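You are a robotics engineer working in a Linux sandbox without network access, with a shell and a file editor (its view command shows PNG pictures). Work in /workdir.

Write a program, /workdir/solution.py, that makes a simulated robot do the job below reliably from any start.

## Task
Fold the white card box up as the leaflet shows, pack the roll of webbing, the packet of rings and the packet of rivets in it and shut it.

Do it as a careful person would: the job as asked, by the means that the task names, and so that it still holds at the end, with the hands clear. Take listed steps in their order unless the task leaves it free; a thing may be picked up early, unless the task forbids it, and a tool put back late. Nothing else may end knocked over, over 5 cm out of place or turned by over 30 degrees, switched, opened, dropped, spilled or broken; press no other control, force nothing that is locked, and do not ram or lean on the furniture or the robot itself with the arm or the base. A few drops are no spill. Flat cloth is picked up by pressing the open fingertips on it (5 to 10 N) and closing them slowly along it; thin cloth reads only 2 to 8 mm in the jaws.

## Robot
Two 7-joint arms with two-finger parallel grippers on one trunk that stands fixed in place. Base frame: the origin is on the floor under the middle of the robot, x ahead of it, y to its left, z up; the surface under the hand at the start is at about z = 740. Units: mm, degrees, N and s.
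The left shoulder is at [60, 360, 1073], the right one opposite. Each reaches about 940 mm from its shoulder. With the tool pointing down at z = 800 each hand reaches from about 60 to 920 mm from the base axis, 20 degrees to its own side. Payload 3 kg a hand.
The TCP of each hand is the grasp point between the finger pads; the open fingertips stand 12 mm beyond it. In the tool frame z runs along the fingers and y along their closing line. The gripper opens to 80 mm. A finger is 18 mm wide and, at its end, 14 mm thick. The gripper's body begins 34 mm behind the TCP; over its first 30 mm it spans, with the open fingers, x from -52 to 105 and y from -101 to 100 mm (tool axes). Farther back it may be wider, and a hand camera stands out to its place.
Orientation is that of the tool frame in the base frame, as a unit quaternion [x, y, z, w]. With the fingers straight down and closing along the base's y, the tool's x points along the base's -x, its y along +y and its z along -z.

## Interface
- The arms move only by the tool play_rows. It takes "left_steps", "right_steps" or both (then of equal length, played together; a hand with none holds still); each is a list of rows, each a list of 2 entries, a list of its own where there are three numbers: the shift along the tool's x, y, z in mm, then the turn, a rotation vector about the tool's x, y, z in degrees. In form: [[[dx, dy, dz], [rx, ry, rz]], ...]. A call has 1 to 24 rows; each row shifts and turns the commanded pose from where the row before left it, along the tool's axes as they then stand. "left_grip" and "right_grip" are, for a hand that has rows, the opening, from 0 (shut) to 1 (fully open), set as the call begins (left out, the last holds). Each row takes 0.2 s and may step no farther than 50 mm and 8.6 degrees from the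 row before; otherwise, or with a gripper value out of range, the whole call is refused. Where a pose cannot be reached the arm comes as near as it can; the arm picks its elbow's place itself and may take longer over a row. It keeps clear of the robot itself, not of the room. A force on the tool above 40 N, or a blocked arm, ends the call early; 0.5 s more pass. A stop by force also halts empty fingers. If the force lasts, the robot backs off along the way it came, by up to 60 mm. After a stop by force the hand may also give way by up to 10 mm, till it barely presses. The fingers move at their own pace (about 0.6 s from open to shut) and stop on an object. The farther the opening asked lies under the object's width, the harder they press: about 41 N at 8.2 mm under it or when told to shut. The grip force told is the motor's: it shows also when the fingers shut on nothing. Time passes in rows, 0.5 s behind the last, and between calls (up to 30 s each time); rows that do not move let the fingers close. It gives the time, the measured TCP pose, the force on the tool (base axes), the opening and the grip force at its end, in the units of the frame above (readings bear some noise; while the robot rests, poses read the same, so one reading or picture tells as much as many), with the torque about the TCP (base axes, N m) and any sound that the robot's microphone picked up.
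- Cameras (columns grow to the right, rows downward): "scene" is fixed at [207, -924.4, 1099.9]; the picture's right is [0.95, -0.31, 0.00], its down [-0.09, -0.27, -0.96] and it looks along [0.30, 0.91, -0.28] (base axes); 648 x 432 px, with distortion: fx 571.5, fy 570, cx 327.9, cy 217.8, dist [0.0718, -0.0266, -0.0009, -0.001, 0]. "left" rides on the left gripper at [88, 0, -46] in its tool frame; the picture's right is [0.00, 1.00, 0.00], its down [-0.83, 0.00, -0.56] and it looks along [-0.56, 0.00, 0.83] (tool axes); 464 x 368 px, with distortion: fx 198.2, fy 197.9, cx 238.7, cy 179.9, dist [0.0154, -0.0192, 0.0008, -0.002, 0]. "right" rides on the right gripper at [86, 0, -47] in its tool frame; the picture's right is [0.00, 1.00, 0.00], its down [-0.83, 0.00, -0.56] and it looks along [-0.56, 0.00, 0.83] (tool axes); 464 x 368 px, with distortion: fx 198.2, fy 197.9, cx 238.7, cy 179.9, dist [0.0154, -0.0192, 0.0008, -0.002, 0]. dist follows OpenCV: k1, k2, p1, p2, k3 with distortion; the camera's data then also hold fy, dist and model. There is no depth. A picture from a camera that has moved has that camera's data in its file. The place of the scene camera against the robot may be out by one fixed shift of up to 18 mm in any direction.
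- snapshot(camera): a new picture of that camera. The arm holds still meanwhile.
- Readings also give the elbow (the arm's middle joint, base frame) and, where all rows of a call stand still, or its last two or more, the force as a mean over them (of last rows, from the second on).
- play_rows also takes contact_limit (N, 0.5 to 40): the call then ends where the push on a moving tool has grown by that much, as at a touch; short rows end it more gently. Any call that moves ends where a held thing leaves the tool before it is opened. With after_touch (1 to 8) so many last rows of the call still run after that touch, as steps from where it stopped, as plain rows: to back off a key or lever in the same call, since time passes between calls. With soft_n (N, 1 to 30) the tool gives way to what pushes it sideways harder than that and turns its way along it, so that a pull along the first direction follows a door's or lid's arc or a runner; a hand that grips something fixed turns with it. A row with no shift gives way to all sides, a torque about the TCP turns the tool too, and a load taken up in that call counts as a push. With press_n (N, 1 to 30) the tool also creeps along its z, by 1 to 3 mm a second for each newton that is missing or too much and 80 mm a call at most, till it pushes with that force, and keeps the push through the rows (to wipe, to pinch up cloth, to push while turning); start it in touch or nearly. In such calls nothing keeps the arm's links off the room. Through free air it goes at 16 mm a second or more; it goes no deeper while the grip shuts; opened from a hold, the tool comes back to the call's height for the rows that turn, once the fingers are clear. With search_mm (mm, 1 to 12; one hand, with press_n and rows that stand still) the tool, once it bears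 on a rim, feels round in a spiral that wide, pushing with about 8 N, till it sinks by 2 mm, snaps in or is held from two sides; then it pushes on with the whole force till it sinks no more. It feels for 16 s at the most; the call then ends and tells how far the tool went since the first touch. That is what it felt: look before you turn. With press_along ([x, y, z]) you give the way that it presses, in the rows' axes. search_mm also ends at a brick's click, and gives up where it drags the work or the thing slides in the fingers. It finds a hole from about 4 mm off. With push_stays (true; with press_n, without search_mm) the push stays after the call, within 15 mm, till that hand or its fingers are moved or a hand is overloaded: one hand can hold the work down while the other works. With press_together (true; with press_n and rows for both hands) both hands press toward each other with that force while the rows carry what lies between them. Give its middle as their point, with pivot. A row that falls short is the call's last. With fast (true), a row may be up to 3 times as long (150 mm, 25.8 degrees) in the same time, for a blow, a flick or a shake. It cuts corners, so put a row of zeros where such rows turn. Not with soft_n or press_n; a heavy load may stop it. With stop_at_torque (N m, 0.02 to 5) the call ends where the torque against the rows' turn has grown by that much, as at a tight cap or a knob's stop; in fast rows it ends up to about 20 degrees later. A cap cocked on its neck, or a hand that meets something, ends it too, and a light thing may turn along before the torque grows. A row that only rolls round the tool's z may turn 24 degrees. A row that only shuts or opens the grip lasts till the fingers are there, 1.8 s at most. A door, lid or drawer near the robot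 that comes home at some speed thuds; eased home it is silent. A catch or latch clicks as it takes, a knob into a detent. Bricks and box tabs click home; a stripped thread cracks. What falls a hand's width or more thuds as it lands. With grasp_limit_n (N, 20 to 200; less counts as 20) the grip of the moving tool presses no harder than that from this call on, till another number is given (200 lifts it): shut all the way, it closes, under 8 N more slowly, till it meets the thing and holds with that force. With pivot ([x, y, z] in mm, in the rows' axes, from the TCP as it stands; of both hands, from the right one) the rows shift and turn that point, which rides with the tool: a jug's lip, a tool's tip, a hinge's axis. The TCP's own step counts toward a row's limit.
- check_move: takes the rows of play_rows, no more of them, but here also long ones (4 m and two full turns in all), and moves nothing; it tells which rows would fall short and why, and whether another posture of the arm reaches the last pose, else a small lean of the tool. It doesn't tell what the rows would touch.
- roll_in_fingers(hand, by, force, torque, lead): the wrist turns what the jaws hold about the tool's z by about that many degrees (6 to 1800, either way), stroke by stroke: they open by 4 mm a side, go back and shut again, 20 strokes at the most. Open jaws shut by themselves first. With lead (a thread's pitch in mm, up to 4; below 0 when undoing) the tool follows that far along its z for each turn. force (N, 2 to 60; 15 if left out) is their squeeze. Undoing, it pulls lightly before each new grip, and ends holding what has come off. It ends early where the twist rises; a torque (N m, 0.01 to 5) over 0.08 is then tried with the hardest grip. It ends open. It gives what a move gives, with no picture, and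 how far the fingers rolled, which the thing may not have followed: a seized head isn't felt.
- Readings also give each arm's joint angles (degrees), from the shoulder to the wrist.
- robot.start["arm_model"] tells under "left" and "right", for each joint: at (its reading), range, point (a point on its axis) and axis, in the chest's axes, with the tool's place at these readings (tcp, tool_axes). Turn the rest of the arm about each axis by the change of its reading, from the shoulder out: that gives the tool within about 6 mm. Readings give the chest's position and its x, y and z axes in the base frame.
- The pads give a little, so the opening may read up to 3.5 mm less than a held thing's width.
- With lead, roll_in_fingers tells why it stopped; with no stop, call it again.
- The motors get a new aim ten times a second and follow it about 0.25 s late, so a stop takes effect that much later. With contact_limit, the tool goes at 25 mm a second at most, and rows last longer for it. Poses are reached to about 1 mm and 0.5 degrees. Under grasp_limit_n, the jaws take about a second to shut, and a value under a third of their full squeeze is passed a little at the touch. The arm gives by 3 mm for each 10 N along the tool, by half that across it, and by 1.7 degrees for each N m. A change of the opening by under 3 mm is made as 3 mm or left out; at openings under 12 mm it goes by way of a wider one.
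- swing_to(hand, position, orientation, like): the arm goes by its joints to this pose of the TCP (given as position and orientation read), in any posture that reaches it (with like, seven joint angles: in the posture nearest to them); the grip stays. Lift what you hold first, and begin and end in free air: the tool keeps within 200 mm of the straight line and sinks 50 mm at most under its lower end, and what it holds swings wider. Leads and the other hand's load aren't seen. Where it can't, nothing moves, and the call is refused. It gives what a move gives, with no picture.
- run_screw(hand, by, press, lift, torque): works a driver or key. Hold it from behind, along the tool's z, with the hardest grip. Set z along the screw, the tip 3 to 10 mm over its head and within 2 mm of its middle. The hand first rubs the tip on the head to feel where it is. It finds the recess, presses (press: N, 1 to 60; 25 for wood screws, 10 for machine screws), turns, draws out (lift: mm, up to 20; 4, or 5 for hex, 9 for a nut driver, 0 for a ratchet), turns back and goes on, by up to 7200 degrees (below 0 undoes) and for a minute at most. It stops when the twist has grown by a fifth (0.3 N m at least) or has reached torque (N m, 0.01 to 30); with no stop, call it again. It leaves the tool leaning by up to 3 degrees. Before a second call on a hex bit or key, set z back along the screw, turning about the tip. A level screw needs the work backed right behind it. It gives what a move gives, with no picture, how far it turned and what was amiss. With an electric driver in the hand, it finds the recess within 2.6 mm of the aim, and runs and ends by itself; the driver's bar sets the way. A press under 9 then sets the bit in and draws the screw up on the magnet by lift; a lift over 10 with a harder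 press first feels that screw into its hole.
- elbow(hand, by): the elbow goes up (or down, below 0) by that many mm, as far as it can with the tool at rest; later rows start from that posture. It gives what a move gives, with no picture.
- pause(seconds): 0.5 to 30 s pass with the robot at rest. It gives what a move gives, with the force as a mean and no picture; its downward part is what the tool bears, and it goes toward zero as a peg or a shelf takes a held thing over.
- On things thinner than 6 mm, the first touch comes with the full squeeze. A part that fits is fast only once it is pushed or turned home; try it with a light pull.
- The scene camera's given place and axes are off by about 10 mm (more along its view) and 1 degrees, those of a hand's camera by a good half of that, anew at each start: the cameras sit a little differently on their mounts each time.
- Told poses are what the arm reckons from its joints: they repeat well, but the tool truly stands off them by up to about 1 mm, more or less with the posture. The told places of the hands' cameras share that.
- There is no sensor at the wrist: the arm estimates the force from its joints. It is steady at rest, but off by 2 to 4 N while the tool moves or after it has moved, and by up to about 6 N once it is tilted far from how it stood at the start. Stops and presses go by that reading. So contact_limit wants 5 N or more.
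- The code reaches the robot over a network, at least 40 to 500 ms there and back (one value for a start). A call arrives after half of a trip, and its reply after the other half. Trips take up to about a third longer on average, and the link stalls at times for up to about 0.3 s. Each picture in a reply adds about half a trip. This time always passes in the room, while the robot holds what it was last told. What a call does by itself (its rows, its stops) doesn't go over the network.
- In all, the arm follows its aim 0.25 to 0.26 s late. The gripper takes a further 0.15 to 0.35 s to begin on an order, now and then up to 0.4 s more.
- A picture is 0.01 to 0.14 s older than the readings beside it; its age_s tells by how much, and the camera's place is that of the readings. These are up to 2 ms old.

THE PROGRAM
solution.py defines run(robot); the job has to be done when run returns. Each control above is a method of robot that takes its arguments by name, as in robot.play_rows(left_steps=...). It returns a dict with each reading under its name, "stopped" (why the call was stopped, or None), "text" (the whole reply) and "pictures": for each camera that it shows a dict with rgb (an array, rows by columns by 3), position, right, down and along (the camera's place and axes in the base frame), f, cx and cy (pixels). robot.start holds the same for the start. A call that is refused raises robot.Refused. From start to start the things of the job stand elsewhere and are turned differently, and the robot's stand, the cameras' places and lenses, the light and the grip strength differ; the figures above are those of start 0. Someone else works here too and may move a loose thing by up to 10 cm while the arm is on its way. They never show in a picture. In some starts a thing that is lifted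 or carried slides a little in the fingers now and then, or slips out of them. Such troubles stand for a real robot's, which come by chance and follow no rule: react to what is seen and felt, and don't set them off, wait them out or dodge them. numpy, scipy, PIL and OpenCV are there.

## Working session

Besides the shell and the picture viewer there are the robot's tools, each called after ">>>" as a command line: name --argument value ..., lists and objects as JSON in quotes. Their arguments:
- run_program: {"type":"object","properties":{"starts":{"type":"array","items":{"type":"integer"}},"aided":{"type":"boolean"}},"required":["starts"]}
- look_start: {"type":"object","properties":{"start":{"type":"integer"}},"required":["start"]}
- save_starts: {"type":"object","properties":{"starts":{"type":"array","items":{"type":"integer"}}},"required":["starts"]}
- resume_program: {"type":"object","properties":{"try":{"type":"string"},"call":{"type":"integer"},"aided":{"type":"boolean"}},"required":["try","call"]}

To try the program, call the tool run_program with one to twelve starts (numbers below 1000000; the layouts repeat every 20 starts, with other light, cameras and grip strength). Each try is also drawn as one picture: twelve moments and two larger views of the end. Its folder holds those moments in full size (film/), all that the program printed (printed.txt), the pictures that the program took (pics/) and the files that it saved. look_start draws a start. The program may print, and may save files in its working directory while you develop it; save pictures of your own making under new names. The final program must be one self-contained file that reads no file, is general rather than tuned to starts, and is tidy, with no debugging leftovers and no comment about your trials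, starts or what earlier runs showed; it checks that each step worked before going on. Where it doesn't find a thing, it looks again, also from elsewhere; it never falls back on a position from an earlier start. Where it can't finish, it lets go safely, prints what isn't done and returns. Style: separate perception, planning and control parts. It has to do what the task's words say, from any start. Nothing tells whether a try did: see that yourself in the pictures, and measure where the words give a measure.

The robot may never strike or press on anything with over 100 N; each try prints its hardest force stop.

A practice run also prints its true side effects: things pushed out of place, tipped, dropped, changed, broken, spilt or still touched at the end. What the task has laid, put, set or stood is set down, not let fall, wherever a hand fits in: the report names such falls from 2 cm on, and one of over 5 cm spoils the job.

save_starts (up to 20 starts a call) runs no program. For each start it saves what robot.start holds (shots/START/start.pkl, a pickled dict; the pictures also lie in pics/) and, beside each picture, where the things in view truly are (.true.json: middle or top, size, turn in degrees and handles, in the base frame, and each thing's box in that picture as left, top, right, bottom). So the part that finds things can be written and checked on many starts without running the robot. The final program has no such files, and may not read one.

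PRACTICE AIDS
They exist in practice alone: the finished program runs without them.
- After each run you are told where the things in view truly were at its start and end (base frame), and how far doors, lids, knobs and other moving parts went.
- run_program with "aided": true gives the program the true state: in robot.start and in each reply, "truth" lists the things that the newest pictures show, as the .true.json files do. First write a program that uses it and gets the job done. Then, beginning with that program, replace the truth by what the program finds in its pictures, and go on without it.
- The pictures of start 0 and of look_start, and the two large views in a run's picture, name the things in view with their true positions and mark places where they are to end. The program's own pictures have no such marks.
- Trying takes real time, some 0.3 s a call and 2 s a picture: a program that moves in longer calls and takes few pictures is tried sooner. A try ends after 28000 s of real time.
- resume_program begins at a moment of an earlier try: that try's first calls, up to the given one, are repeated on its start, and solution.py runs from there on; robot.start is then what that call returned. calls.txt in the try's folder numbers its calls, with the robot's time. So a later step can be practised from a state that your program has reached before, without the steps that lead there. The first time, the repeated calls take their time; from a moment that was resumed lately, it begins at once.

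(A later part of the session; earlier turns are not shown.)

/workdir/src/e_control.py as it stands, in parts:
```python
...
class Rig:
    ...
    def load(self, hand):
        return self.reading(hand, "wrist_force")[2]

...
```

```bash
cd /workdir; cat dev/harness.py dev/dl.py dev/sub.py dev/lg.sh; ls runs | tail -30; ls start0 start0/pics; cat runs/111_start0/log.txt | tail -70
```

```text
# ---- development harness
import pickle, time
np.set_printoptions(precision=1, suppress=True, linewidth=200)
AB={'ls':'side','rs':'side','lfe':'front ear','rfe':'front ear','lbe':'back ear','rbe':'back ear','llw':'wing','rlw':'wing','fw':'front wall','wt':'rim','iw':'inner wall','bw':'back wall','l':'lid','lf':'flap'}
class Spy:
    def __init__(s,robot): s.r=robot; s.start=robot.start; s.Refused=robot.Refused; s.n=0; s.T={}; s.fresh={}; s.pic=None; s.note(robot.start); s.log=open('log.txt','w'); s.tr=open('trace.txt','w'); s.old={}
    def note(s,rep):
        t=rep.get('truth')
        if t:
            s.fresh={x['name']:x for x in (t.get('things',t) if isinstance(t,dict) else t)}; s.T.update(s.fresh)
    def __getattr__(s,k):
        def call(**a):
            rep=getattr(s.r,k)(**a); s.n+=1; s.note(rep)
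            if 'left_elbow' in rep:
                import traceback; st=[f.name for f in traceback.extract_stack() if f.name not in('call','_call','_ask','play','move','<lambda>','persist','<module>','run','run_path','_run_code','_run_module_code','_run_module_as_main','succeeds')]
                print(s.n,k,'/'.join(st[-2:]),*[f"| {h[0]} p{np.round(rep[h+'_position']).astype(int)-[0,0,740]} q{np.round(rep[h+'_joint angles']).astype(int)} e{np.round(rep[h+'_elbow']).astype(int)-[0,0,740]}" for h in HANDS],file=s.tr,flush=True)
            if k=='snapshot': s.pic=rep['pictures'][a['camera']]
            if rep.get('stopped') and 'contact_limit' not in a or 'short by' in rep['text']:
                import traceback; st=[f.name for f in traceback.extract_stack() if f.name not in('call','_call','_ask','play','move','<lambda>','persist','<module>','run','run_path','_run_code','_run_module_code','_run_module_as_main')]
                m=re.search(r'.*short by.*',rep['text']); say(f'[{s.n}] STOP',st[-3:],str(rep['stopped'] or m.group())[:140])
            for l in rep['text'].splitlines():
                if 'leant' in l or 'thud' in l: say(f'[{s.n}]',l)
            return rep
        return call
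def say(*a):
    print(*a)
def note(*a):
    print(f'[{SPY.n}]',*a,file=SPY.log,flush=True)
def truth_angles(m):
    out={}
    for n,t in SPY.fresh.items():
        if n.startswith('white card box ') and 'now' in t:
            ab=''.join(w[0] for w in n[15:].split()); name=AB[ab]
            if name in('side','front ear','back ear','wing'): name=part((1 if ab[0]=='r' else -1)*m,name)
            out[name]=t['now']
    if 'tilt' in SPY.fresh.get('white card box',{}): out['base']=SPY.fresh['white card box']['tilt']
    return out
def truth_frame(m):
    t=SPY.fresh.get('white card box')
    a=t and t.get('tilt',0); return t and Frame(t['centre'][0],t['centre'][1]*m,wrap(t['yaw']*m,180)).carry(Frame(0,-86.6*(1-cos(a))))
def short(d): return ' '.join(''.join(w[0] for w in k.split())+{'flap':'p','wing':'g'}.get(k.split()[-1],'')+f'={v:.0f}' for k,v in d.items())
def peek(tag=''):
    if not globals().get('PEEK',1): return
    SPY.snapshot(camera='scene'); a={k:round(v) for k,v in truth_angles(JOB.rig.mirror).items()}; f=truth_frame(JOB.rig.mirror)
    note('  peek',tag,short({k:v for k,v in a.items() if SPY.old.get(k,0)!=v}),f and f'box {f.x:.0f} {f.y:.0f} {f.yaw:.0f}',*[f'{h[0]} lag{JOB.rig.lag(h)} F{np.array(JOB.rig.reading(h,"wrist_force"))}' for h in HANDS if JOB.rig.aim[h][2]<100]); SPY.old.update(a)
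_look=Rig.look
def look(s,hand):
    v=_look(s,hand); a=s.arm(hand)
    pickle.dump(dict(pic=SPY.pic,pose=s.measured(hand),gap=s.gap(hand),mirror=s.mirror,arm=a,mount=s.mounts[a].copy(),truth=SPY.fresh,angles=truth_angles(s.mirror),
                     box=JOB.box and (JOB.box.frame.x,JOB.box.frame.y,JOB.box.frame.yaw,JOB.box.angles)),open(f'v{SPY.n:03d}.pkl','wb'))
    return v
Rig.look=look
_inspect=Job.inspect
def inspect(s,*a,**k):
    before=s.box.angles; old=dict(SPY.old); v=_inspect(s,*a,**k); f=s.box.frame; t=truth_frame(s.rig.mirror); A=truth_angles(s.rig.mirror); SPY.old.update({k:round(v) for k,v in A.items()})
    note(f'inspect t={s.rig.reply["time"]:.0f} box {f.x:.1f} {f.y:.1f} {f.yaw:.1f}',t and f'err {f.x-t.x:.1f} {f.y-t.y:.1f} {f.yaw-t.yaw:.1f}','| est',short({k:v for k,v in s.box.angles.items() if before.get(k)!=v}),'| true',short({k:v for k,v in A.items() if abs(v-old.get(k,0))>1.5}))
    if s.packed: note('    goods',*[f'{g.name[-6:]} {s.box.frame.to_local(p.frame.origin)[:2]} {wrap(p.frame.yaw-f.yaw,180):.0f} h{p.goods.height} m{p.misfit:.1f}' for g,p in s.places.items()])
    checkpoint(s); return v
Job.inspect=inspect
def checkpoint(s):
    pickle.dump(dict(mirror=s.rig.mirror,mounts=s.rig.mounts,aim=s.rig.aim,packed=[GOODS.index(g) for g in s.packed],box=(s.box.frame.x,s.box.frame.y,s.box.frame.yaw,s.box.angles),
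        loose={GOODS.index(g):(v.frame.x,v.frame.y,v.frame.yaw) for g,v in s.places.items()},
        site=s.site and (s.site._room.clip(-120,250).astype(np.float16),s.site._support.clip(-120,250).astype(np.float16))),open(f'c{SPY.n:03d}.pkl','wb'))
def begin(robot):
    global SPY,JOB
    SPY=Spy(robot)
    if 'left_position' not in robot.start: SPY.start=robot.pause(seconds=.5)
    JOB=j=Job(SPY)
    if 'STATE' in globals():
        import base64,zlib; c=pickle.loads(zlib.decompress(base64.b64decode(STATE))); SPY.n=c['n']
        j.rig.mirror=c['mirror']; j.rig.mounts=c['mounts']; j.rig.aim=c['aim']; j.rig.inexact=set(); j.box=Box(Frame(*c['box'][:3]),c['box'][3])
        j.packed={GOODS[i] for i in c.get('packed',[])}
        j.places={GOODS[i]:Sighting(GOODS[i],Frame(*v),1) for i,v in c['loose'].items()}
        j.site=Site.__new__(Site); j.site.map=TableMap([]); j.site._room,j.site._support=[x.astype(float) for x in c['site']]; j.stations=choose_stations(j.site)
        if 'left_position' not in robot.start: SPY.n+=1
    return j
def fine(tag=''):
    rig=JOB.rig; SPY.snapshot(camera='scene'); a=truth_angles(rig.mirror); f,r,i=[a.get(k,np.nan) for k in('front wall','rim','inner wall')]
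    t=51*heading(f)+7*heading(f+r)+53*heading(f+r+i); b=SPY.fresh.get('white card box',{})
    note(f'{tag:14s} fw {f:.1f} r {r:.1f} iw {i:.1f} tab {-t[0]:.1f} {t[1]+1.4:.1f} s {a.get("near side",0):.0f} {a.get("far side",0):.0f} tilt {b.get("tilt")} bw {a.get("back wall")} l {a.get("lid")} gap {rig.gap(LEFT)} {rig.gap(RIGHT)} g {rig.reading(RIGHT,"gripper_force")} clicks {rig.clicks}',
         *[f'{h[0]} lag{rig.lag(h)} F{np.array(rig.reading(h,"wrist_force"))}' for h in HANDS if rig.aim[h][2]<190])
def sub(f,a,b,n=1):
    s=open(f).read(); assert s.count(a)>=1,(f,a); open(f,'w').write(s.replace(a,b) if n==0 else s.replace(a,b,n))
def between(f,a,b,new):
    s=open(f).read(); i=s.index(a); k=s.index(b,i+1) if b else len(s); open(f,'w').write(s[:i]+new+s[k:])
A,B,V,P,C,J,G=['/workdir/src/'+n+'.py' for n in('a_base','b_model','c_percept','d_plan','e_control','f_job','g_run')]
#!/bin/bash
cd /workdir; for d in $(ls -d runs/* | tail -${1:-1}); do echo "== $d"; grep -v -e straighten -e '  ->' $d/log.txt; done
103_start5
103_start6
103_start7
103_start9
104_start6
105_start13
106_start5
107_start4
108_start100
108_start101
108_start102
108_start103
108_start104
108_start105
108_start106
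108_start107
108_start108
108_start109
109_start110
109_start111
109_start112
109_start113
109_start114
109_start115
109_start116
109_start117
109_start118
109_start119
110_start0
111_start0
start0:
pics

start0/pics:
000_left.json
000_left.png
000_right.json
000_right.png
000_scene.json
000_scene.png
[239] == raising the back wall
[243] approach 0.69 [-1.1  1.9  0. ] 0.0
[246] tray held      fw 89.7 r 79.3 iw 101.0 tab 6.6 0.7 s 90 89 tilt 0 bw -0.0 l 0.0 gap 9.2 80.0 g 0.0 clicks 0 l lag[ 0.1 -0.1 -0.2] F[ 0.3 -0.5  0.1]
[249] upright        fw 90.5 r 77.0 iw 103.4 tab 6.4 0.9 s 90 89 tilt 89 bw 87.3 l 1.3 gap 9.2 80.0 g 0.1 clicks 0 l lag[-0.6  0.2  2.3] F[ 2.6 -1.   1.2]
[254] tray free      fw 89.7 r 74.7 iw 104.3 tab 7.7 1.3 s 90 89 tilt 37 bw 37.6 l -0.3 gap 44.2 80.0 g 0.2 clicks 0 l lag[-0.5 -0.2  3.7] F[1.8 0.1 0.6]
[259] track 0.91
[259] inspect t=659 box 463.4 -103.0 -10.7 err -0.2 1.1 0.3 | est b=36 bw=36 | true r=75 fs=89 iw=104 fw=90 fbe=88 ns=90 bw=38 nbe=88 b=37
[259] == folding the far wing
[263] approach 0.75 [0.3 1.3 0. ] -0.1
[266] tray held      fw 89.8 r 74.6 iw 105.6 tab 6.6 1.3 s 90 89 tilt 37 bw 37.1 l -0.7 gap 9.2 80.0 g 0.0 clicks 0 l lag[-0.5 -0.2 -0.6] F[ 2.1 -2.5  1. ]
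[269] tray free      fw 89.7 r 73.4 iw 105.5 tab 7.7 1.5 s 90 89 tilt 36 bw 36.9 l -0.6 gap 44.2 80.0 g 0.1 clicks 0 l lag[ 0.2  0.3 -0.4] F[ 1.2 -1.8 -0.1]
[274] approach 0.88 [1.1 3.3 0. ] 0.1
[281] bite far wing dz 0.39 z 0.9 then 2.5 resisted 6.1
[282]    left 6.3
[296] track 0.84
[296] inspect t=755 box 442.2 -101.4 -5.5 err -0.4 2.1 -0.5 | est b=35 bw=35 fwg=86 | true fwg=86 r=73 bw=36
[300] approach 0.86 [-0.8  0.5  0. ] -0.0
[317] track 0.83
[317] inspect t=810 box 441.0 -100.7 -5.4 err -0.6 2.8 -0.4 | est b=34 bw=34 fwg=95 | true fwg=96
[317] == folding the near wing
[321] approach 0.71 [0.2 1.2 0. ] -0.0
[324] tray held      fw 89.8 r 73.2 iw 107.0 tab 6.5 1.4 s 90 89 tilt 35 bw 35.5 l -0.9 gap 9.2 0.0 g 30.5 clicks 0 l lag[ 0.  -0.2 -0.6] F[ 1.6 -1.6  2. ]
[327] tray free      fw 89.8 r 72.0 iw 106.8 tab 7.8 1.6 s 90 89 tilt 35 bw 35.7 l -0.9 gap 44.2 0.0 g 30.1 clicks 0 l lag[ 0.  -0.2 -0.3] F[1.3 0.  0.9]
[332] approach 0.89 [1.8 2.4 0. ] -0.1
[345] bite near wing dz -0.06 z 0.3 then 0.8 resisted 4.1
[346]    left 3.3
[360] track 0.86
[360] inspect t=912 box 469.7 -102.0 -11.0 err 0.7 2.4 -0.0 | est b=34 bw=33 nwg=87 | true nwg=87
[360] == folding the flap
[364] approach 0.7 [-0.7 -2.1  0. ] -0.2
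[371] bite flap dz -0.12 z 0.9 then 0.9 resisted 4.0
[372]    left 4.8
[385] track 0.83
[385] inspect t=975 box 469.0 -103.5 -11.1 err -0.0 2.9 -0.1 | est b=34 bw=34 fp=77 | true fp=76
[385] == setting the tray down
[389] approach 0.68 [-0.  1.  0.] -0.0
[392] tray held      fw 89.9 r 71.7 iw 108.4 tab 6.6 1.6 s 90 88 tilt 34 bw 34.5 l -1.1 gap 9.0 70.4 g 0.0 clicks 0 l lag[-0.  -0.4 -0.1] F[ 1.8 -1.2  1. ]
[394] down           fw 89.9 r 71.6 iw 108.5 tab 6.5 1.6 s 90 88 tilt 1 bw 34.1 l -1.1 gap 9.0 70.4 g 0.1 clicks 0 l lag[ 0.4 -0.3  0.9] F[ 1.6 -1.3 -0.1]
[397] seat 4         fw 89.8 r 70.7 iw 108.1 tab 7.7 1.8 s 90 88 tilt 0 bw 33.8 l -1.2 gap 12.0 70.4 g 0.1 clicks 0 l lag[ 0.  -0.3  1.1] F[ 0.4 -1.6 -0.1]
[399] seat 7         fw 89.8 r 70.7 iw 108.1 tab 7.7 1.8 s 90 88 tilt 0 bw 33.9 l -1.2 gap 12.0 70.4 g 0.1 clicks 0 l lag[ 0.  -0.3  0.3] F[ 0.1 -0.4  0.7]
[401] seat 9         fw 89.8 r 70.7 iw 108.1 tab 7.7 1.8 s 90 88 tilt 0 bw 33.9 l -1.2 gap 12.0 70.4 g 0.0 clicks 0 l lag[-0.1 -0.4 -0.2] F[ 1.1 -0.8  0.6]
[403] seat 11        fw 89.8 r 70.7 iw 108.1 tab 7.7 1.8 s 90 88 tilt 0 bw 34.0 l -1.2 gap 12.0 70.4 g 0.1 clicks 0 l lag[-0. -1.  1.] F[ 0.8 -0.1  0.1]
[406] tray free      fw 89.8 r 70.7 iw 108.1 tab 7.7 1.8 s 90 88 tilt 0 bw 34.0 l -1.2 gap 44.0 70.4 g 0.0 clicks 0 l lag[ 0.1 -0.1  0.3] F[ 0.6 -0.4 -0.4]
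[412] track 0.71
[412] inspect t=1026 box 469.1 -100.8 -10.9 err 0.1 2.2 0.1 | est b=0 bw=33 | true b=0
```

View /workdir/start0/pics/000_scene.png

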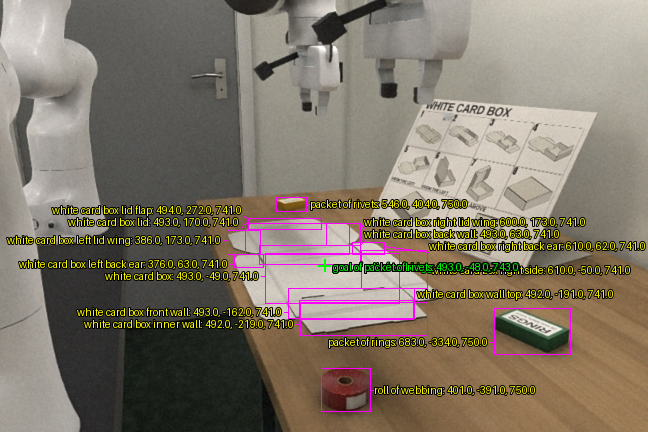

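```bash
cd /workdir; ls view | head -100; ls runs/111_start0 | head -50; ls runs/111_start0/pics | tail -5
```

```text
a.png
b.png
g.png
l.png
leaf.png
left0.png
left1.png
packed.png
right0.png
right1.png
s0.png
s105.png
scene0.png
scene1.png
shut.png
c259.pkl
c296.pkl
c317.pkl
c360.pkl
c385.pkl
c412.pkl
calls.txt
film
film.png
log.txt
pics
printed.txt
solution.py
trace.txt
v243.pkl
v259.pkl
v263.pkl
v274.pkl
v296.pkl
v300.pkl
v317.pkl
v321.pkl
v332.pkl
v360.pkl
v364.pkl
v385.pkl
v389.pkl
v412.pkl
454_scene.png
457_scene.json
457_scene.png
463_left.json
463_left.png
```

View /workdir/view/leaf.png

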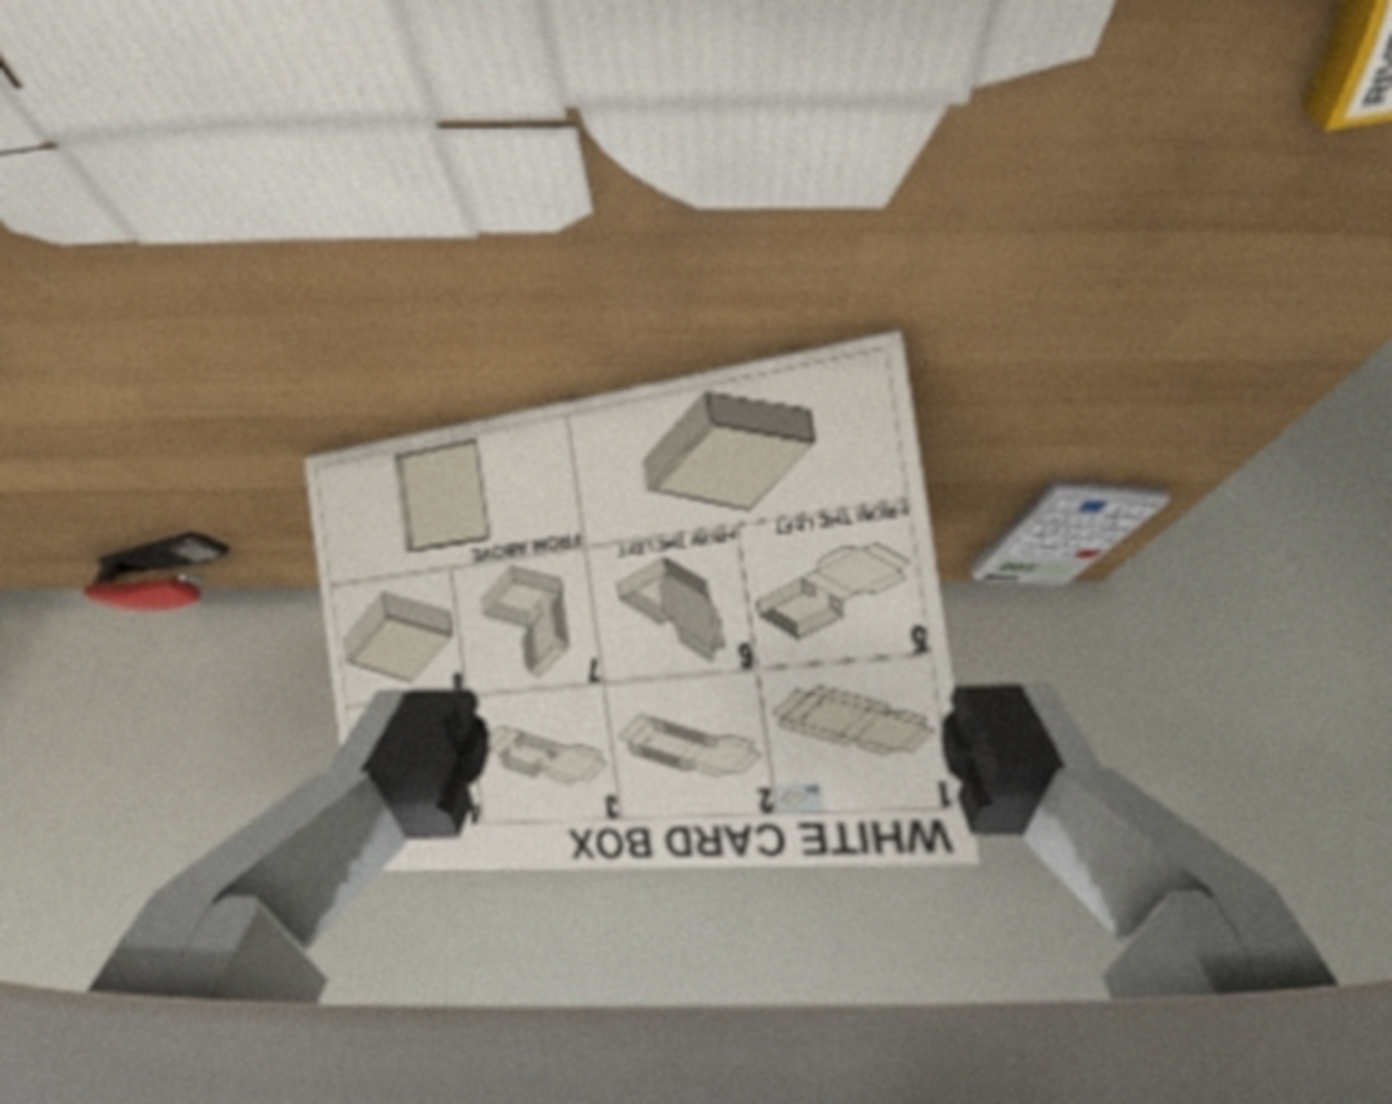

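View /workdir/runs/111_start0/film.png

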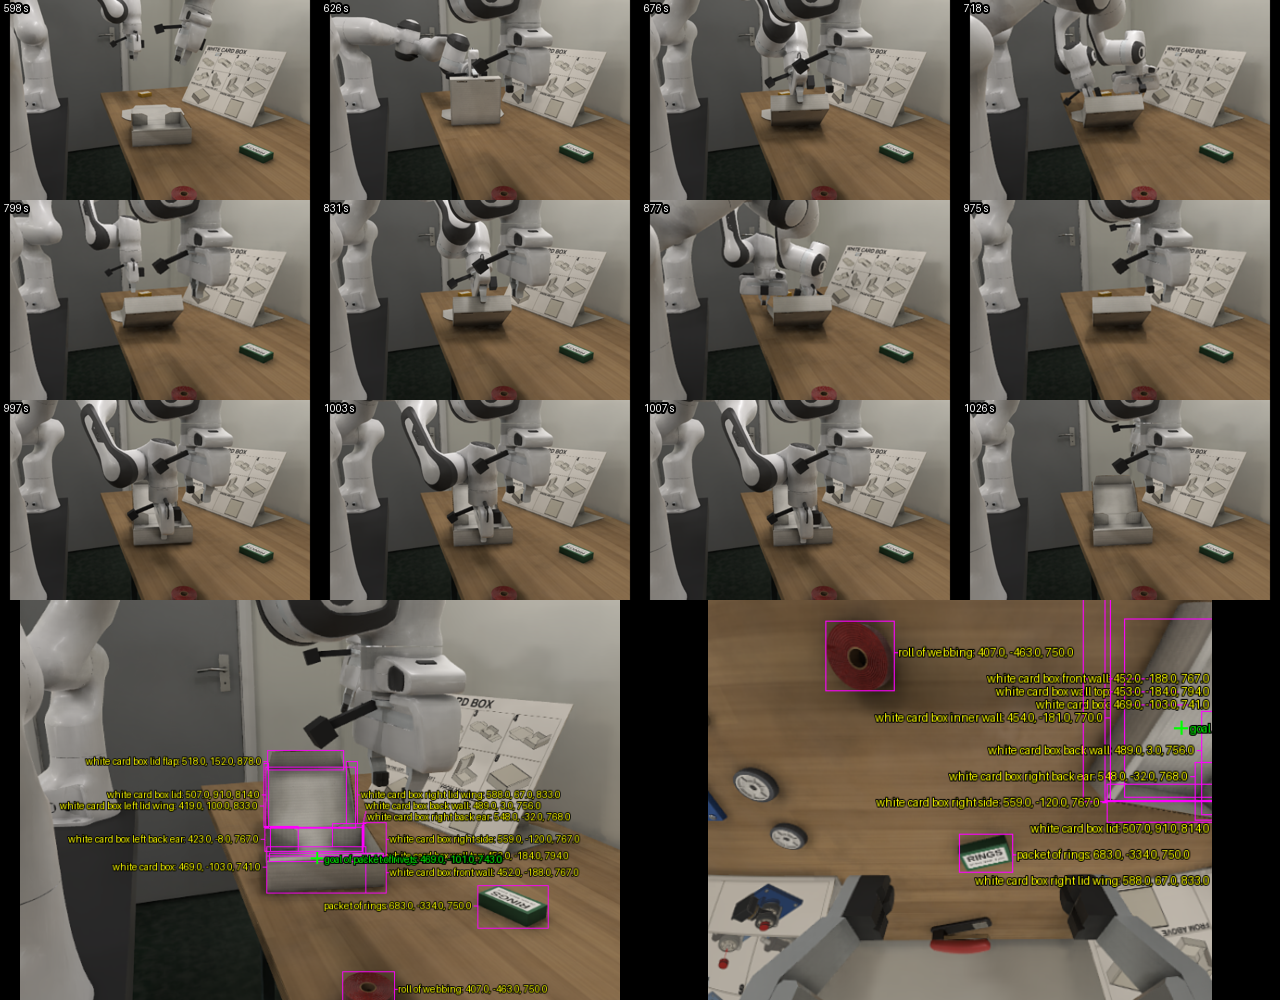

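```bash
cd /workdir; for s in 102 105; do cat runs/108_start$s/printed.txt; done; grep -l -i "slipped out\|left the tool" runs/*/printed.txt | tail -30; grep -n -i "left the tool\|thud" runs/108_start102/calls.txt runs/108_start105/calls.txt | head; head -5 runs/108_start102/calls.txt; cat dev/sites.py
```

```text
packing the packet of rivets: stopped in row 5 (left hand): the held thing left the tool; the commanded pose is now the measured one
The box is folded, packed and shut.
packing the packet of rivets: stopped in row 20 (left hand): the held thing left the tool; the commanded pose is now the measured one
packing the packet of rivets: the fingers came down on something beside the packet of rivets
packing the packet of rivets: the box seems to have moved
packing the packet of rivets: the box seems to have moved
The box is folded, packed and shut.
runs/061_start4/printed.txt
runs/063_start4/printed.txt
runs/068_start4/printed.txt
runs/074_start19/printed.txt
runs/081_start19/printed.txt
runs/084_start19/printed.txt
runs/090_start5/printed.txt
runs/096_start5/printed.txt
runs/097_start5/printed.txt
runs/099_start0/printed.txt
runs/099_start16/printed.txt
runs/099_start3/printed.txt
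runs/099_start8/printed.txt
runs/099_start9/printed.txt
runs/100_start10/printed.txt
runs/101_start12/printed.txt
runs/101_start14/printed.txt
runs/101_start15/printed.txt
runs/101_start18/printed.txt
runs/103_start19/printed.txt
runs/103_start4/printed.txt
runs/103_start7/printed.txt
runs/105_start13/printed.txt
runs/107_start4/printed.txt
runs/108_start102/printed.txt
runs/108_start105/printed.txt
1 1.3 s swing_to
2 2.0 s swing_to
3 4.6 s play_rows
4 4.7 s snapshot
5 4.8 s snapshot
from arm import *
import cv2
def site(n):
    c=pickle.load(open(f'/workdir/sites/{n}.pkl','rb')); s=S.Site.__new__(S.Site); s.map=S.TableMap([]); s._room,s._support=[x.astype(float) for x in c['site']]
    return s,S.Frame(*c['box'][:3]),c
def tile(n,frames=(),polys=()):
    s,f,c=site(n); im=np.full(s._room.shape+(3,),255,np.uint8); im[s._support>0]=(200,225,240); im[s._room<0]=(40,40,40)
    def poly(P,col): cv2.polylines(im,[s.map.cells(P).round().astype(np.int32)],True,col)
    for p in S.Box(f).slabs().values(): poly(p[0],(150,150,150))
    for k,w in enumerate(frames):
        for p in S.Box(w).slabs().values(): poly(p[0],[(255,0,0),(0,150,0),(0,0,255)][k%3])
    for P in polys: poly(P,(200,0,200))
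    for v in c['loose'].values(): cv2.circle(im,tuple(s.map.cells(np.array(v[:2])).round().astype(int).tolist()),8,(0,0,220),1)
    im=np.ascontiguousarray(im[:225,20:380][::-1,::-1]); cv2.putText(im,str(n),(4,20),0,.7,(0,0,255),2); return im
def sheet(T,cols=4):
    T=T+[T[0]*0]*(-len(T)%cols); cv2.imwrite('/workdir/view/a.png',np.vstack([np.hstack(T[i:i+cols]) for i in range(0,len(T),cols)]))
if __name__=='__main__':
    T=[]
    for n in range(20):
        s,f,c=site(n); W=S.choose_stations(s); print(n,[(w.x,w.y,w.yaw) for w in W.values()]); T.append(tile(n,list(W.values()),[w.to_work(z) for k,w in W.items() for z in (k.zones or S.HAND_ZONE)]))
    sheet(T)
```

```bash
cd /workdir; for d in runs/099_start0 runs/099_start16 runs/099_start3 runs/099_start8 runs/099_start9 runs/100_start10 runs/101_start12 runs/101_start14 runs/101_start15 runs/101_start18 runs/103_start19 runs/103_start4 runs/103_start7 runs/105_start13 runs/107_start4 runs/074_start19 runs/090_start5; do grep "STOP.*left the tool" $d/printed.txt | grep -i "transfer\|pack\|park" | while read l; do n=$(echo "$l" | sed 's/\[\([0-9]*\)\].*/\1/'); echo "$d $l" | cut -c1-150; grep -E "^($((n-1))|$n) " $d/trace.txt | sed 's/ q\[[^]]*\] e\[[^]]*\]//g'; done; done; cd dev; python3 sites.py
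```

```text
runs/099_start0 [388] STOP ['succeeds', 'put_in', 'transfer'] stopped in row 14 (right hand): the held thing left the tool; the commanded pose is now 
387 play_rows pick/grip | l p[480 360 212] | r p[ 408 -462   20]
388 play_rows put_in/transfer | l p[480 360 212] | r p[ 409 -271   37]
runs/099_start16 [456] STOP ['succeeds', 'put_in', 'transfer'] stopped in row 11 (left hand): the held thing left the tool; the commanded pose is now 
455 play_rows pick/grip | l p[505 380  22] | r p[ 480 -360  212]
456 play_rows put_in/transfer | l p[481 270  77] | r p[ 480 -360  212]
runs/101_start12 [456] STOP ['succeeds', 'put_in', 'transfer'] stopped in row 21 (right hand): the held thing left the tool; the commanded pose is now
455 play_rows pick/grip | l p[480 360 212] | r p[ 516 -488   21]
456 play_rows put_in/transfer | l p[480 360 212] | r p[ 508 -238   88]
runs/101_start14 [466] STOP ['succeeds', 'put_in', 'transfer'] stopped in row 7 (right hand): the held thing left the tool; the commanded pose is now 
465 play_rows pick/grip | l p[480 360 212] | r p[ 692 -320   21]
466 play_rows put_in/transfer | l p[480 360 212] | r p[ 627 -283   35]
0 [(470, -105.0, -10.0), (470, -105.0, -10.0), (445, -105.0, -5.0)]
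1 [(440, -105.0, -5.0), (375, -105.0, -5.0), (345, -105.0, -10.0)]
2 [(500, -105.0, -10.0), (500, -105.0, -10.0), (455, -105.0, -10.0)]
3 [(485, -105.0, -5.0), (485, -105.0, -5.0), (440, -105.0, -5.0)]
4 [(465, -105.0, -10.0), (465, -105.0, -10.0), (420, -105.0, -10.0)]
5 [(405, -105.0, -10.0), (375, -105.0, -10.0), (345, -105.0, -5.0)]
6 [(425, -105.0, -5.0), (380, -105.0, -10.0), (345, -105.0, -10.0)]
7 [(550, -105.0, -10.0), (550, -105.0, -10.0), (505, -105.0, -10.0)]
8 [(535, -105.0, -10.0), (495, -105.0, -10.0), (490, -105.0, -5.0)]
9 [(450, -105.0, -10.0), (370, -105.0, -10.0), (375, -105.0, -10.0)]
10 [(460, -105.0, -5.0), (400, -105.0, -10.0), (365, -105.0, -10.0)]
11 [(460, -105.0, -5.0), (395, -105.0, -5.0), (395, -105.0, -5.0)]
12 [(500, -105.0, -10.0), (500, -105.0, -10.0), (460, -105.0, -10.0)]
13 [(475, -105.0, -10.0), (430, -105.0, -10.0), (410, -105.0, -10.0)]
14 [(465, -105.0, -5.0), (410, -105.0, -10.0), (395, -105.0, -5.0)]
15 [(480, -105.0, -10.0), (480, -105.0, -10.0), (445, -105.0, -10.0)]
16 [(415, -105.0, -5.0), (415, -105.0, -5.0), (350, -105.0, -10.0)]
17 [(500, -105.0, -10.0), (500, -105.0, -10.0), (460, -105.0, -10.0)]
18 [(445, -105.0, -10.0), (415, -105.0, -10.0), (395, -105.0, -5.0)]
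19 [(585, -120.0, -5.0), (585, -120.0, -5.0), (585, -225.0, -5.0)]
```

View /workdir/view/a.png

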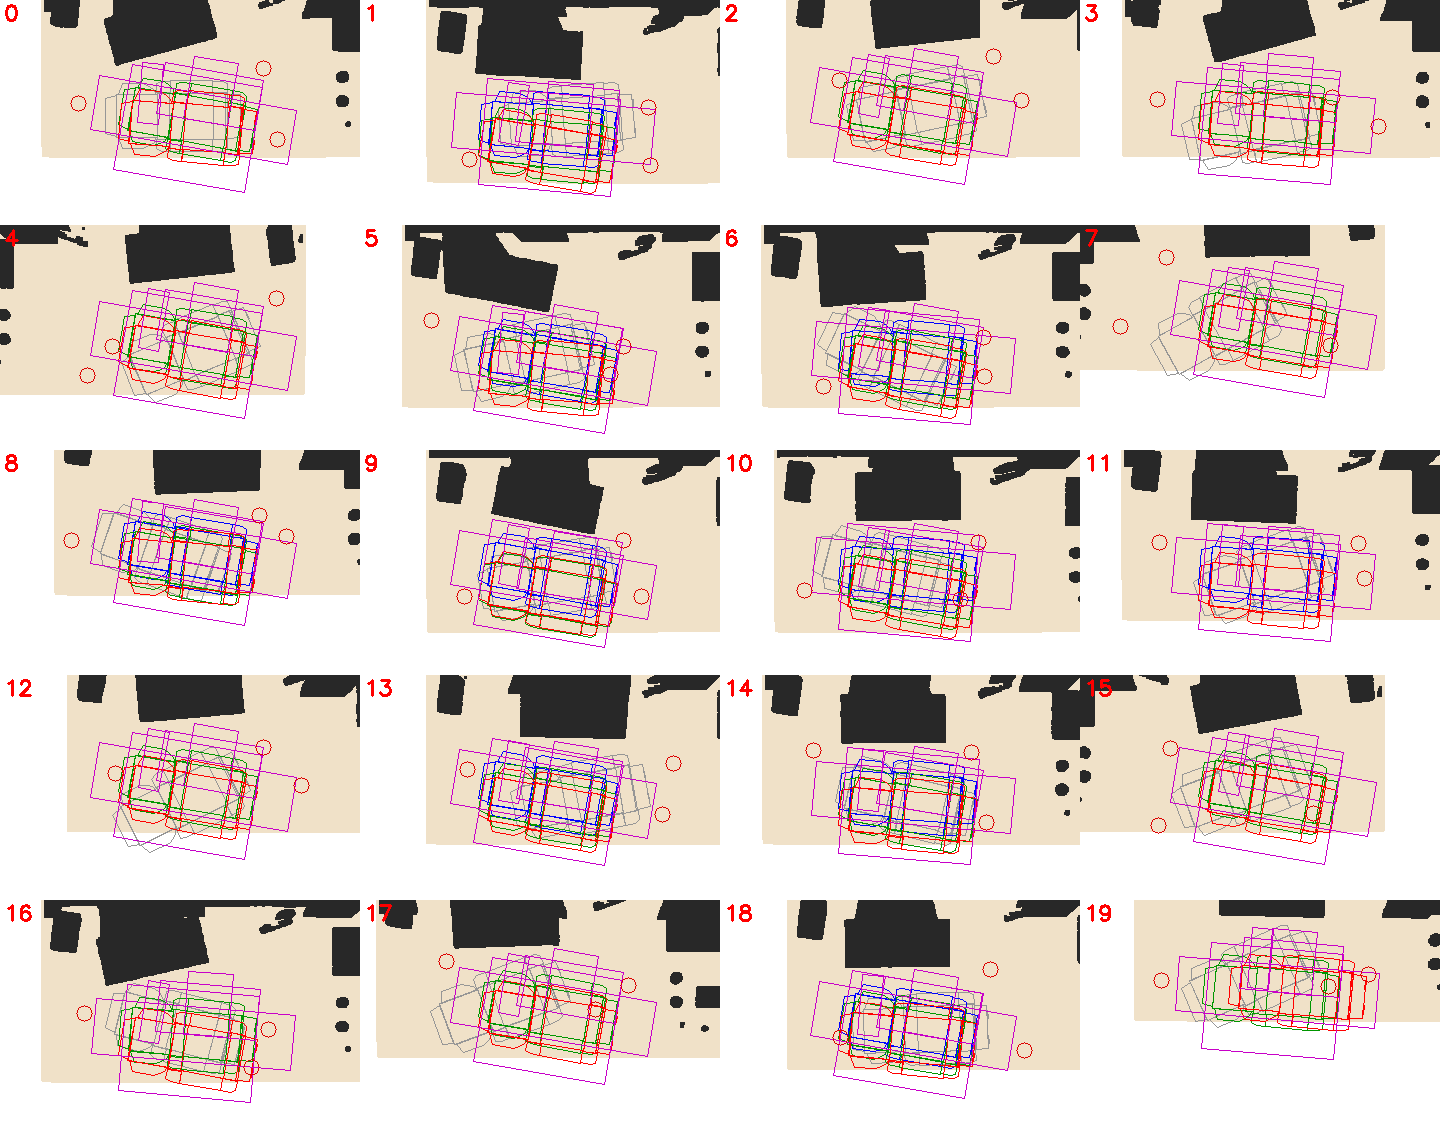

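```bash
cd /workdir; cat dev/arm.py; cat dev/t9.py; grep -E "^(24[5-9]|25[0-4]) " runs/111_start0/trace.txt | cut -c1-130; python3 - <<'E'
import pickle
s=pickle.load(open('shots/0/start.pkl','rb'))
for j in s['arm_model']['left']['joints'] if 'joints' in s['arm_model']['left'] else s['arm_model']['left'].items(): print(j)
E
```

```text
"""offline arm model: IK with upright elbow, rough link shapes"""
import sys,pickle,numpy as np
sys.path.insert(0,'/workdir/dev')
from pt import load
from scipy.optimize import least_squares
from scipy.spatial import cKDTree
S=load('a_base','b_model','c_percept','d_plan')
AM=pickle.load(open('/workdir/shots/0/start.pkl','rb'))['arm_model']['right']
AX=np.array(AM['axis']); AX/=np.linalg.norm(AX,axis=1)[:,None]; PT=np.array(AM['point'])+[0,0,333]; Q0=np.array(AM['at']); RG=np.array(AM['range'])
TCP=np.array(AM['tcp'])+[0,0,333]; TA=np.array(AM['tool_axes']).T
def rod(a,t):
    K=np.array([[0,-a[2],a[1]],[a[2],0,-a[0]],[-a[1],a[0],0]]); return np.eye(3)+np.sin(t)*K+(1-np.cos(t))*K@K
def fk(q):
    R=np.eye(3); t=np.zeros(3); out=[]
    for a,p,d in zip(AX,PT,np.radians(q-Q0)):
        r=rod(a,d); t=R@(p-r@p)+t; R=R@r; out.append((R,t))
    return out
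def M(pose): return pose*[1,-1,1,-1,1,-1]+[0,0,0,360,0,0]
def ik(hand,pose,q=None,swivel=0):
    if hand=='left': pose=M(pose)
    A=S.attitude(pose)
    def f(q):
        o=fk(q); R,t=o[6]; E=o[2][0]@PT[3]+o[2][1]-PT[0]; W=o[4][0]@PT[5]+o[4][1]-PT[0]
        n=np.array([-W[1],W[0],0])/np.hypot(*W[:2]); D=(R@TA)@A.T
        return np.r_[R@TCP+t-pose[:3],200*(D-np.eye(3)).ravel(),.02*(E@n+swivel)]
    if q is None:
        b=S.bearing(pose[:2]-PT[0,:2]); q=np.array([b,25,0,125,0,30,np.clip(b-(pose[3]-180),-200,110)])
    else: q=np.r_[q[:6],np.clip(S.bearing(pose[:2]-PT[0,:2])-(pose[3]-180),-200,110)]
    r=least_squares(f,np.clip(q,RG[:,0]+2.1,RG[:,1]-2.1),bounds=(RG[:,0]+2,RG[:,1]-2),xtol=1e-4,ftol=1e-4,max_nfev=40)
    return r.x,np.linalg.norm(r.fun[:-1])
def cyl(c,a,r,l0,l1,d=7):
    a=S.unit(a); u=S.unit(np.cross(a,[.3,.5,.8])); v=np.cross(a,u); P=[]
    for rr,ls in [(r,np.linspace(l0,l1,int(abs(l1-l0)/d)+2))]+[(x,(l0,l1)) for x in np.arange(0.1,r,d)]:
        th=np.linspace(0,2*np.pi,int(6.3*rr/d)+1,endpoint=False)
        for l in ls: P.append(c+l*a+rr*(np.outer(np.cos(th),u)+np.outer(np.sin(th),v)))
    return np.vstack(P)
def boxp(c,A,lo,hi,d=7):
    g=np.stack(np.meshgrid(*[np.linspace(a,b,int((b-a)/d)+2) for a,b in zip(lo,hi)],indexing='ij'),-1).reshape(-1,3)
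    return c+g[((g==lo)|(g==hi)).any(1)]@A.T
W=PT[5]; y6=AX[5]; z5=AX[4]; x5=np.cross(y6,z5)
L5=np.vstack([cyl(W,y6,50,45,115),cyl(W,y6,35,115,128),boxp(W,np.c_[x5,y6,z5],[-35,60,-150],[35,112,0]),boxp(W,np.c_[x5,y6,z5],[-40,30,-220],[40,85,-150]),cyl(W,z5,55,-330,-200)])
L6=np.vstack([cyl(W,y6,48,-50,45),cyl(PT[6],AX[6],44,-189,-55)])
HAND=np.vstack([cyl(PT[6],AX[6],44,-55,0),boxp(TCP,TA,[-32,-101,-100],[32,101,-34]),boxp(TCP,TA,[32,-20,-70],[105,20,-34]),boxp(TCP,TA,[-52,-20,-64],[-32,20,-34])])
def shape(hand,q):
    o=fk(q); P=[L@o[k][0].T+o[k][1] for k,L in((4,L5),(5,L6),(6,HAND))]
    return [p*[1,-1,1] for p in P] if hand=='left' else P
def clear(ql,qr):
    a,b=shape('left',ql),shape('right',qr); la=np.concatenate([[k]*len(p) for k,p in zip('56h',a)]); lb=np.concatenate([[k]*len(p) for k,p in zip('56h',b)])
    d,i=cKDTree(np.vstack(a)).query(np.vstack(b),distance_upper_bound=120); k=d.argmin()
    return (d[k],la[i[k]]+lb[k]) if np.isfinite(d[k]) else (120,'--')
if __name__=='__main__':
    ql=np.array([24.9,33.3,11.8,125.1,1.0,28.2,-132.9]); qr=np.array([29.1,16.8,17.8,153.4,-14.4,14.0,-42.1])
    for q in(ql,qr): R,t=fk(q)[6]; print(R@TCP+t)
    print(clear(ql,qr),clear(ql,np.array([31.8,16.9,15.7,153.6,-12.4,13.5,-43.3])))
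    f=S.Frame(440,-10,12.5); c=S.NEAR_SIDE.swapped(); q1,e=ik('left',c.holder.over(f,0)); print(q1,e)
    for p in S.plan_bite(c,f.carry(c.hinge))[0][::3]: q2,e=ik('right',p); print(q2,round(e,1),clear(q1,q2))
from sites import *
from dataclasses import replace
TRAY={'far side':89,'near side':89,'far front ear':89,'near front ear':89,'far back ear':88,'near back ear':88,'front wall':90,'rim':80,'inner wall':100}
def cloud(box,names):
    P=[]; pl=box.placements()
    for n in names:
        o=np.float32(S.PANELS[n].outline); lo,hi=o.min(0),o.max(0)
        q=[(x,y) for x in np.arange(lo[0],hi[0],5) for y in np.arange(lo[1],hi[1],5) if cv2.pointPolygonTest(o,(float(x),float(y)),False)>0]+list(S.rim_points(o,2))
        P.append(np.c_[np.array(q),np.full(len(q),1.4)]@pl[n][0].T+pl[n][1])
    return np.vstack(P)
def sdf(P,lo,hi):
    d=np.maximum(np.array(lo)-P,P-np.array(hi)); return np.linalg.norm(np.maximum(d,0),axis=-1)+np.minimum(d.max(-1),0)
def hand_gap(p,P):
    Q=(P-p[:3])@S.attitude(p)
    return min(sdf(Q,*b).min() for b in (((-32,-101,-125),(32,101,-32)),((32,-20,-70),(105,20,-34)),((-52,-20,-64),(-32,20,-34))))-1.4
def check(c,f,tilt=40,swivel=0):
    box=S.Box(f,{**TRAY,'back wall':tilt},tilt>0); P=cloud(box,list(TRAY)+['base']); T=cKDTree(P)
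    h=f.carry(c.hinge); o=S.other(c.hand); hp=S.uncramped(o,c.holder.over(f,0)); qh,_=ik(o,hp,swivel=swivel)
    out={'holder-tray':(round(hand_gap(hp,P)),round(T.query(np.vstack(shape(o,qh)[:2]))[0].min()))}
    a,b,d=S.plan_stroke(c,h,30,c.peak)
    for name,W in(('bite',[S.bite_pose(c,h,c.depth-18,0)]+S.plan_bite(c,h)[0][::4]),('stroke',(a+b)[::3]+d[-1:])):
        r=[]
        for p in W:
            p=S.uncramped(c.hand,p); q,e=ik(c.hand,p); cl=clear(*((q,qh) if c.hand=='left' else (qh,q)))
            r.append((hand_gap(p,P),T.query(np.vstack(shape(c.hand,q)[:2]))[0].min(),cl[0],cl[1]))
        out[name]=(round(min(x[0] for x in r)),round(min(x[1] for x in r)),round(min(x[2] for x in r)),min(r,key=lambda x:x[2])[3])
    return out
if __name__=='__main__':
  for c,F,sw in((S.FAR_WING,[S.Frame(345,-105,-5),S.Frame(445,-105,-10),S.Frame(585,-195,-5)],0),(S.NEAR_WING,[S.Frame(415,-105,-5),S.Frame(470,-105,-10),S.Frame(590,-105,-10)],0),(S.FLAP,[S.Frame(415,-105,-5),S.Frame(590,-105,-10)],0)):
    for f in F: print(c.name,f.x,check(c,f,0),'\n      tipped',check(c,f,40))
245 play_rows pinching/work | l p[ 450 -185   38] q[ 39  47  17  96 -20  40  56] e[267 163 491] | r p[ 480 -360  212] q[  1 -11  -
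247 play_rows tip_up/work | l p[ 464 -111  149] q[-18  49  63 128  -2   8  18] e[334 372 511] | r p[ 480 -360  212] q[  1 -11  -1 
248 play_rows tip_up/work | l p[488  18 173] q[-59  96  73 135   2  24 -20] e[287 588 279] | r p[ 480 -360  212] q[  1 -11  -1 151
250 pause tip_up/wait | l p[488  17 173] q[-59  96  73 135   2  24 -20] e[288 588 279] | r p[ 480 -360  212] q[  1 -11  -1 151   0
251 play_rows tip_up/work | l p[ 464 -111  150] q[-16  46  62 127  12   9   7] e[326 361 523] | r p[ 480 -360  212] q[  1 -11  -1 
252 play_rows tip_up/work | l p[ 461 -125  140] q[ -7  42  55 124  12  11  13] e[312 323 537] | r p[ 480 -360  212] q[  1 -11  -1 
253 play_rows pinching/grip | l p[ 461 -125  140] q[ -7  42  55 124  12  11  13] e[312 323 537] | r p[ 480 -360  212] q[  1 -11  -
('at', [20.45, -0.99, 5.69, 129.74, 0.13, 51.27, 26.08])
('range', [[-164.0, 164.0], [-99.0, 99.0], [-164.0, 164.0], [6.0, 174.0], [-164.0, 164.0], [-33.0, 179.0], [-209.0, 119.0]])
('point', [[60.0, 360.0, 0.0], [60.0, 360.0, 0.0], [54.9, 361.9, 316.0], [128.9, 325.6, 317.4], [444.3, 171.2, 141.4], [444.3, 171.2, 141.4], [523.3, 132.6, 34.3]])
('axis', [[0.0, 0.0, -1.0], [0.3493, 0.937, 0.0], [0.0163, -0.0061, -0.9999], [0.4404, 0.8978, 0.0017], [-0.7006, 0.3425, 0.6259], [0.4392, 0.8984, 0.0], [0.0003, -0.0001, 1.0]])
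('slides', [False, False, False, False, False, False, False])
('tcp', [523.3, 132.6, -65.7])
('tool_axes', [[-1.0, -0.0005, 0.0003], [-0.0005, 1.0, 0.0001], [-0.0003, 0.0001, -1.0]])
```

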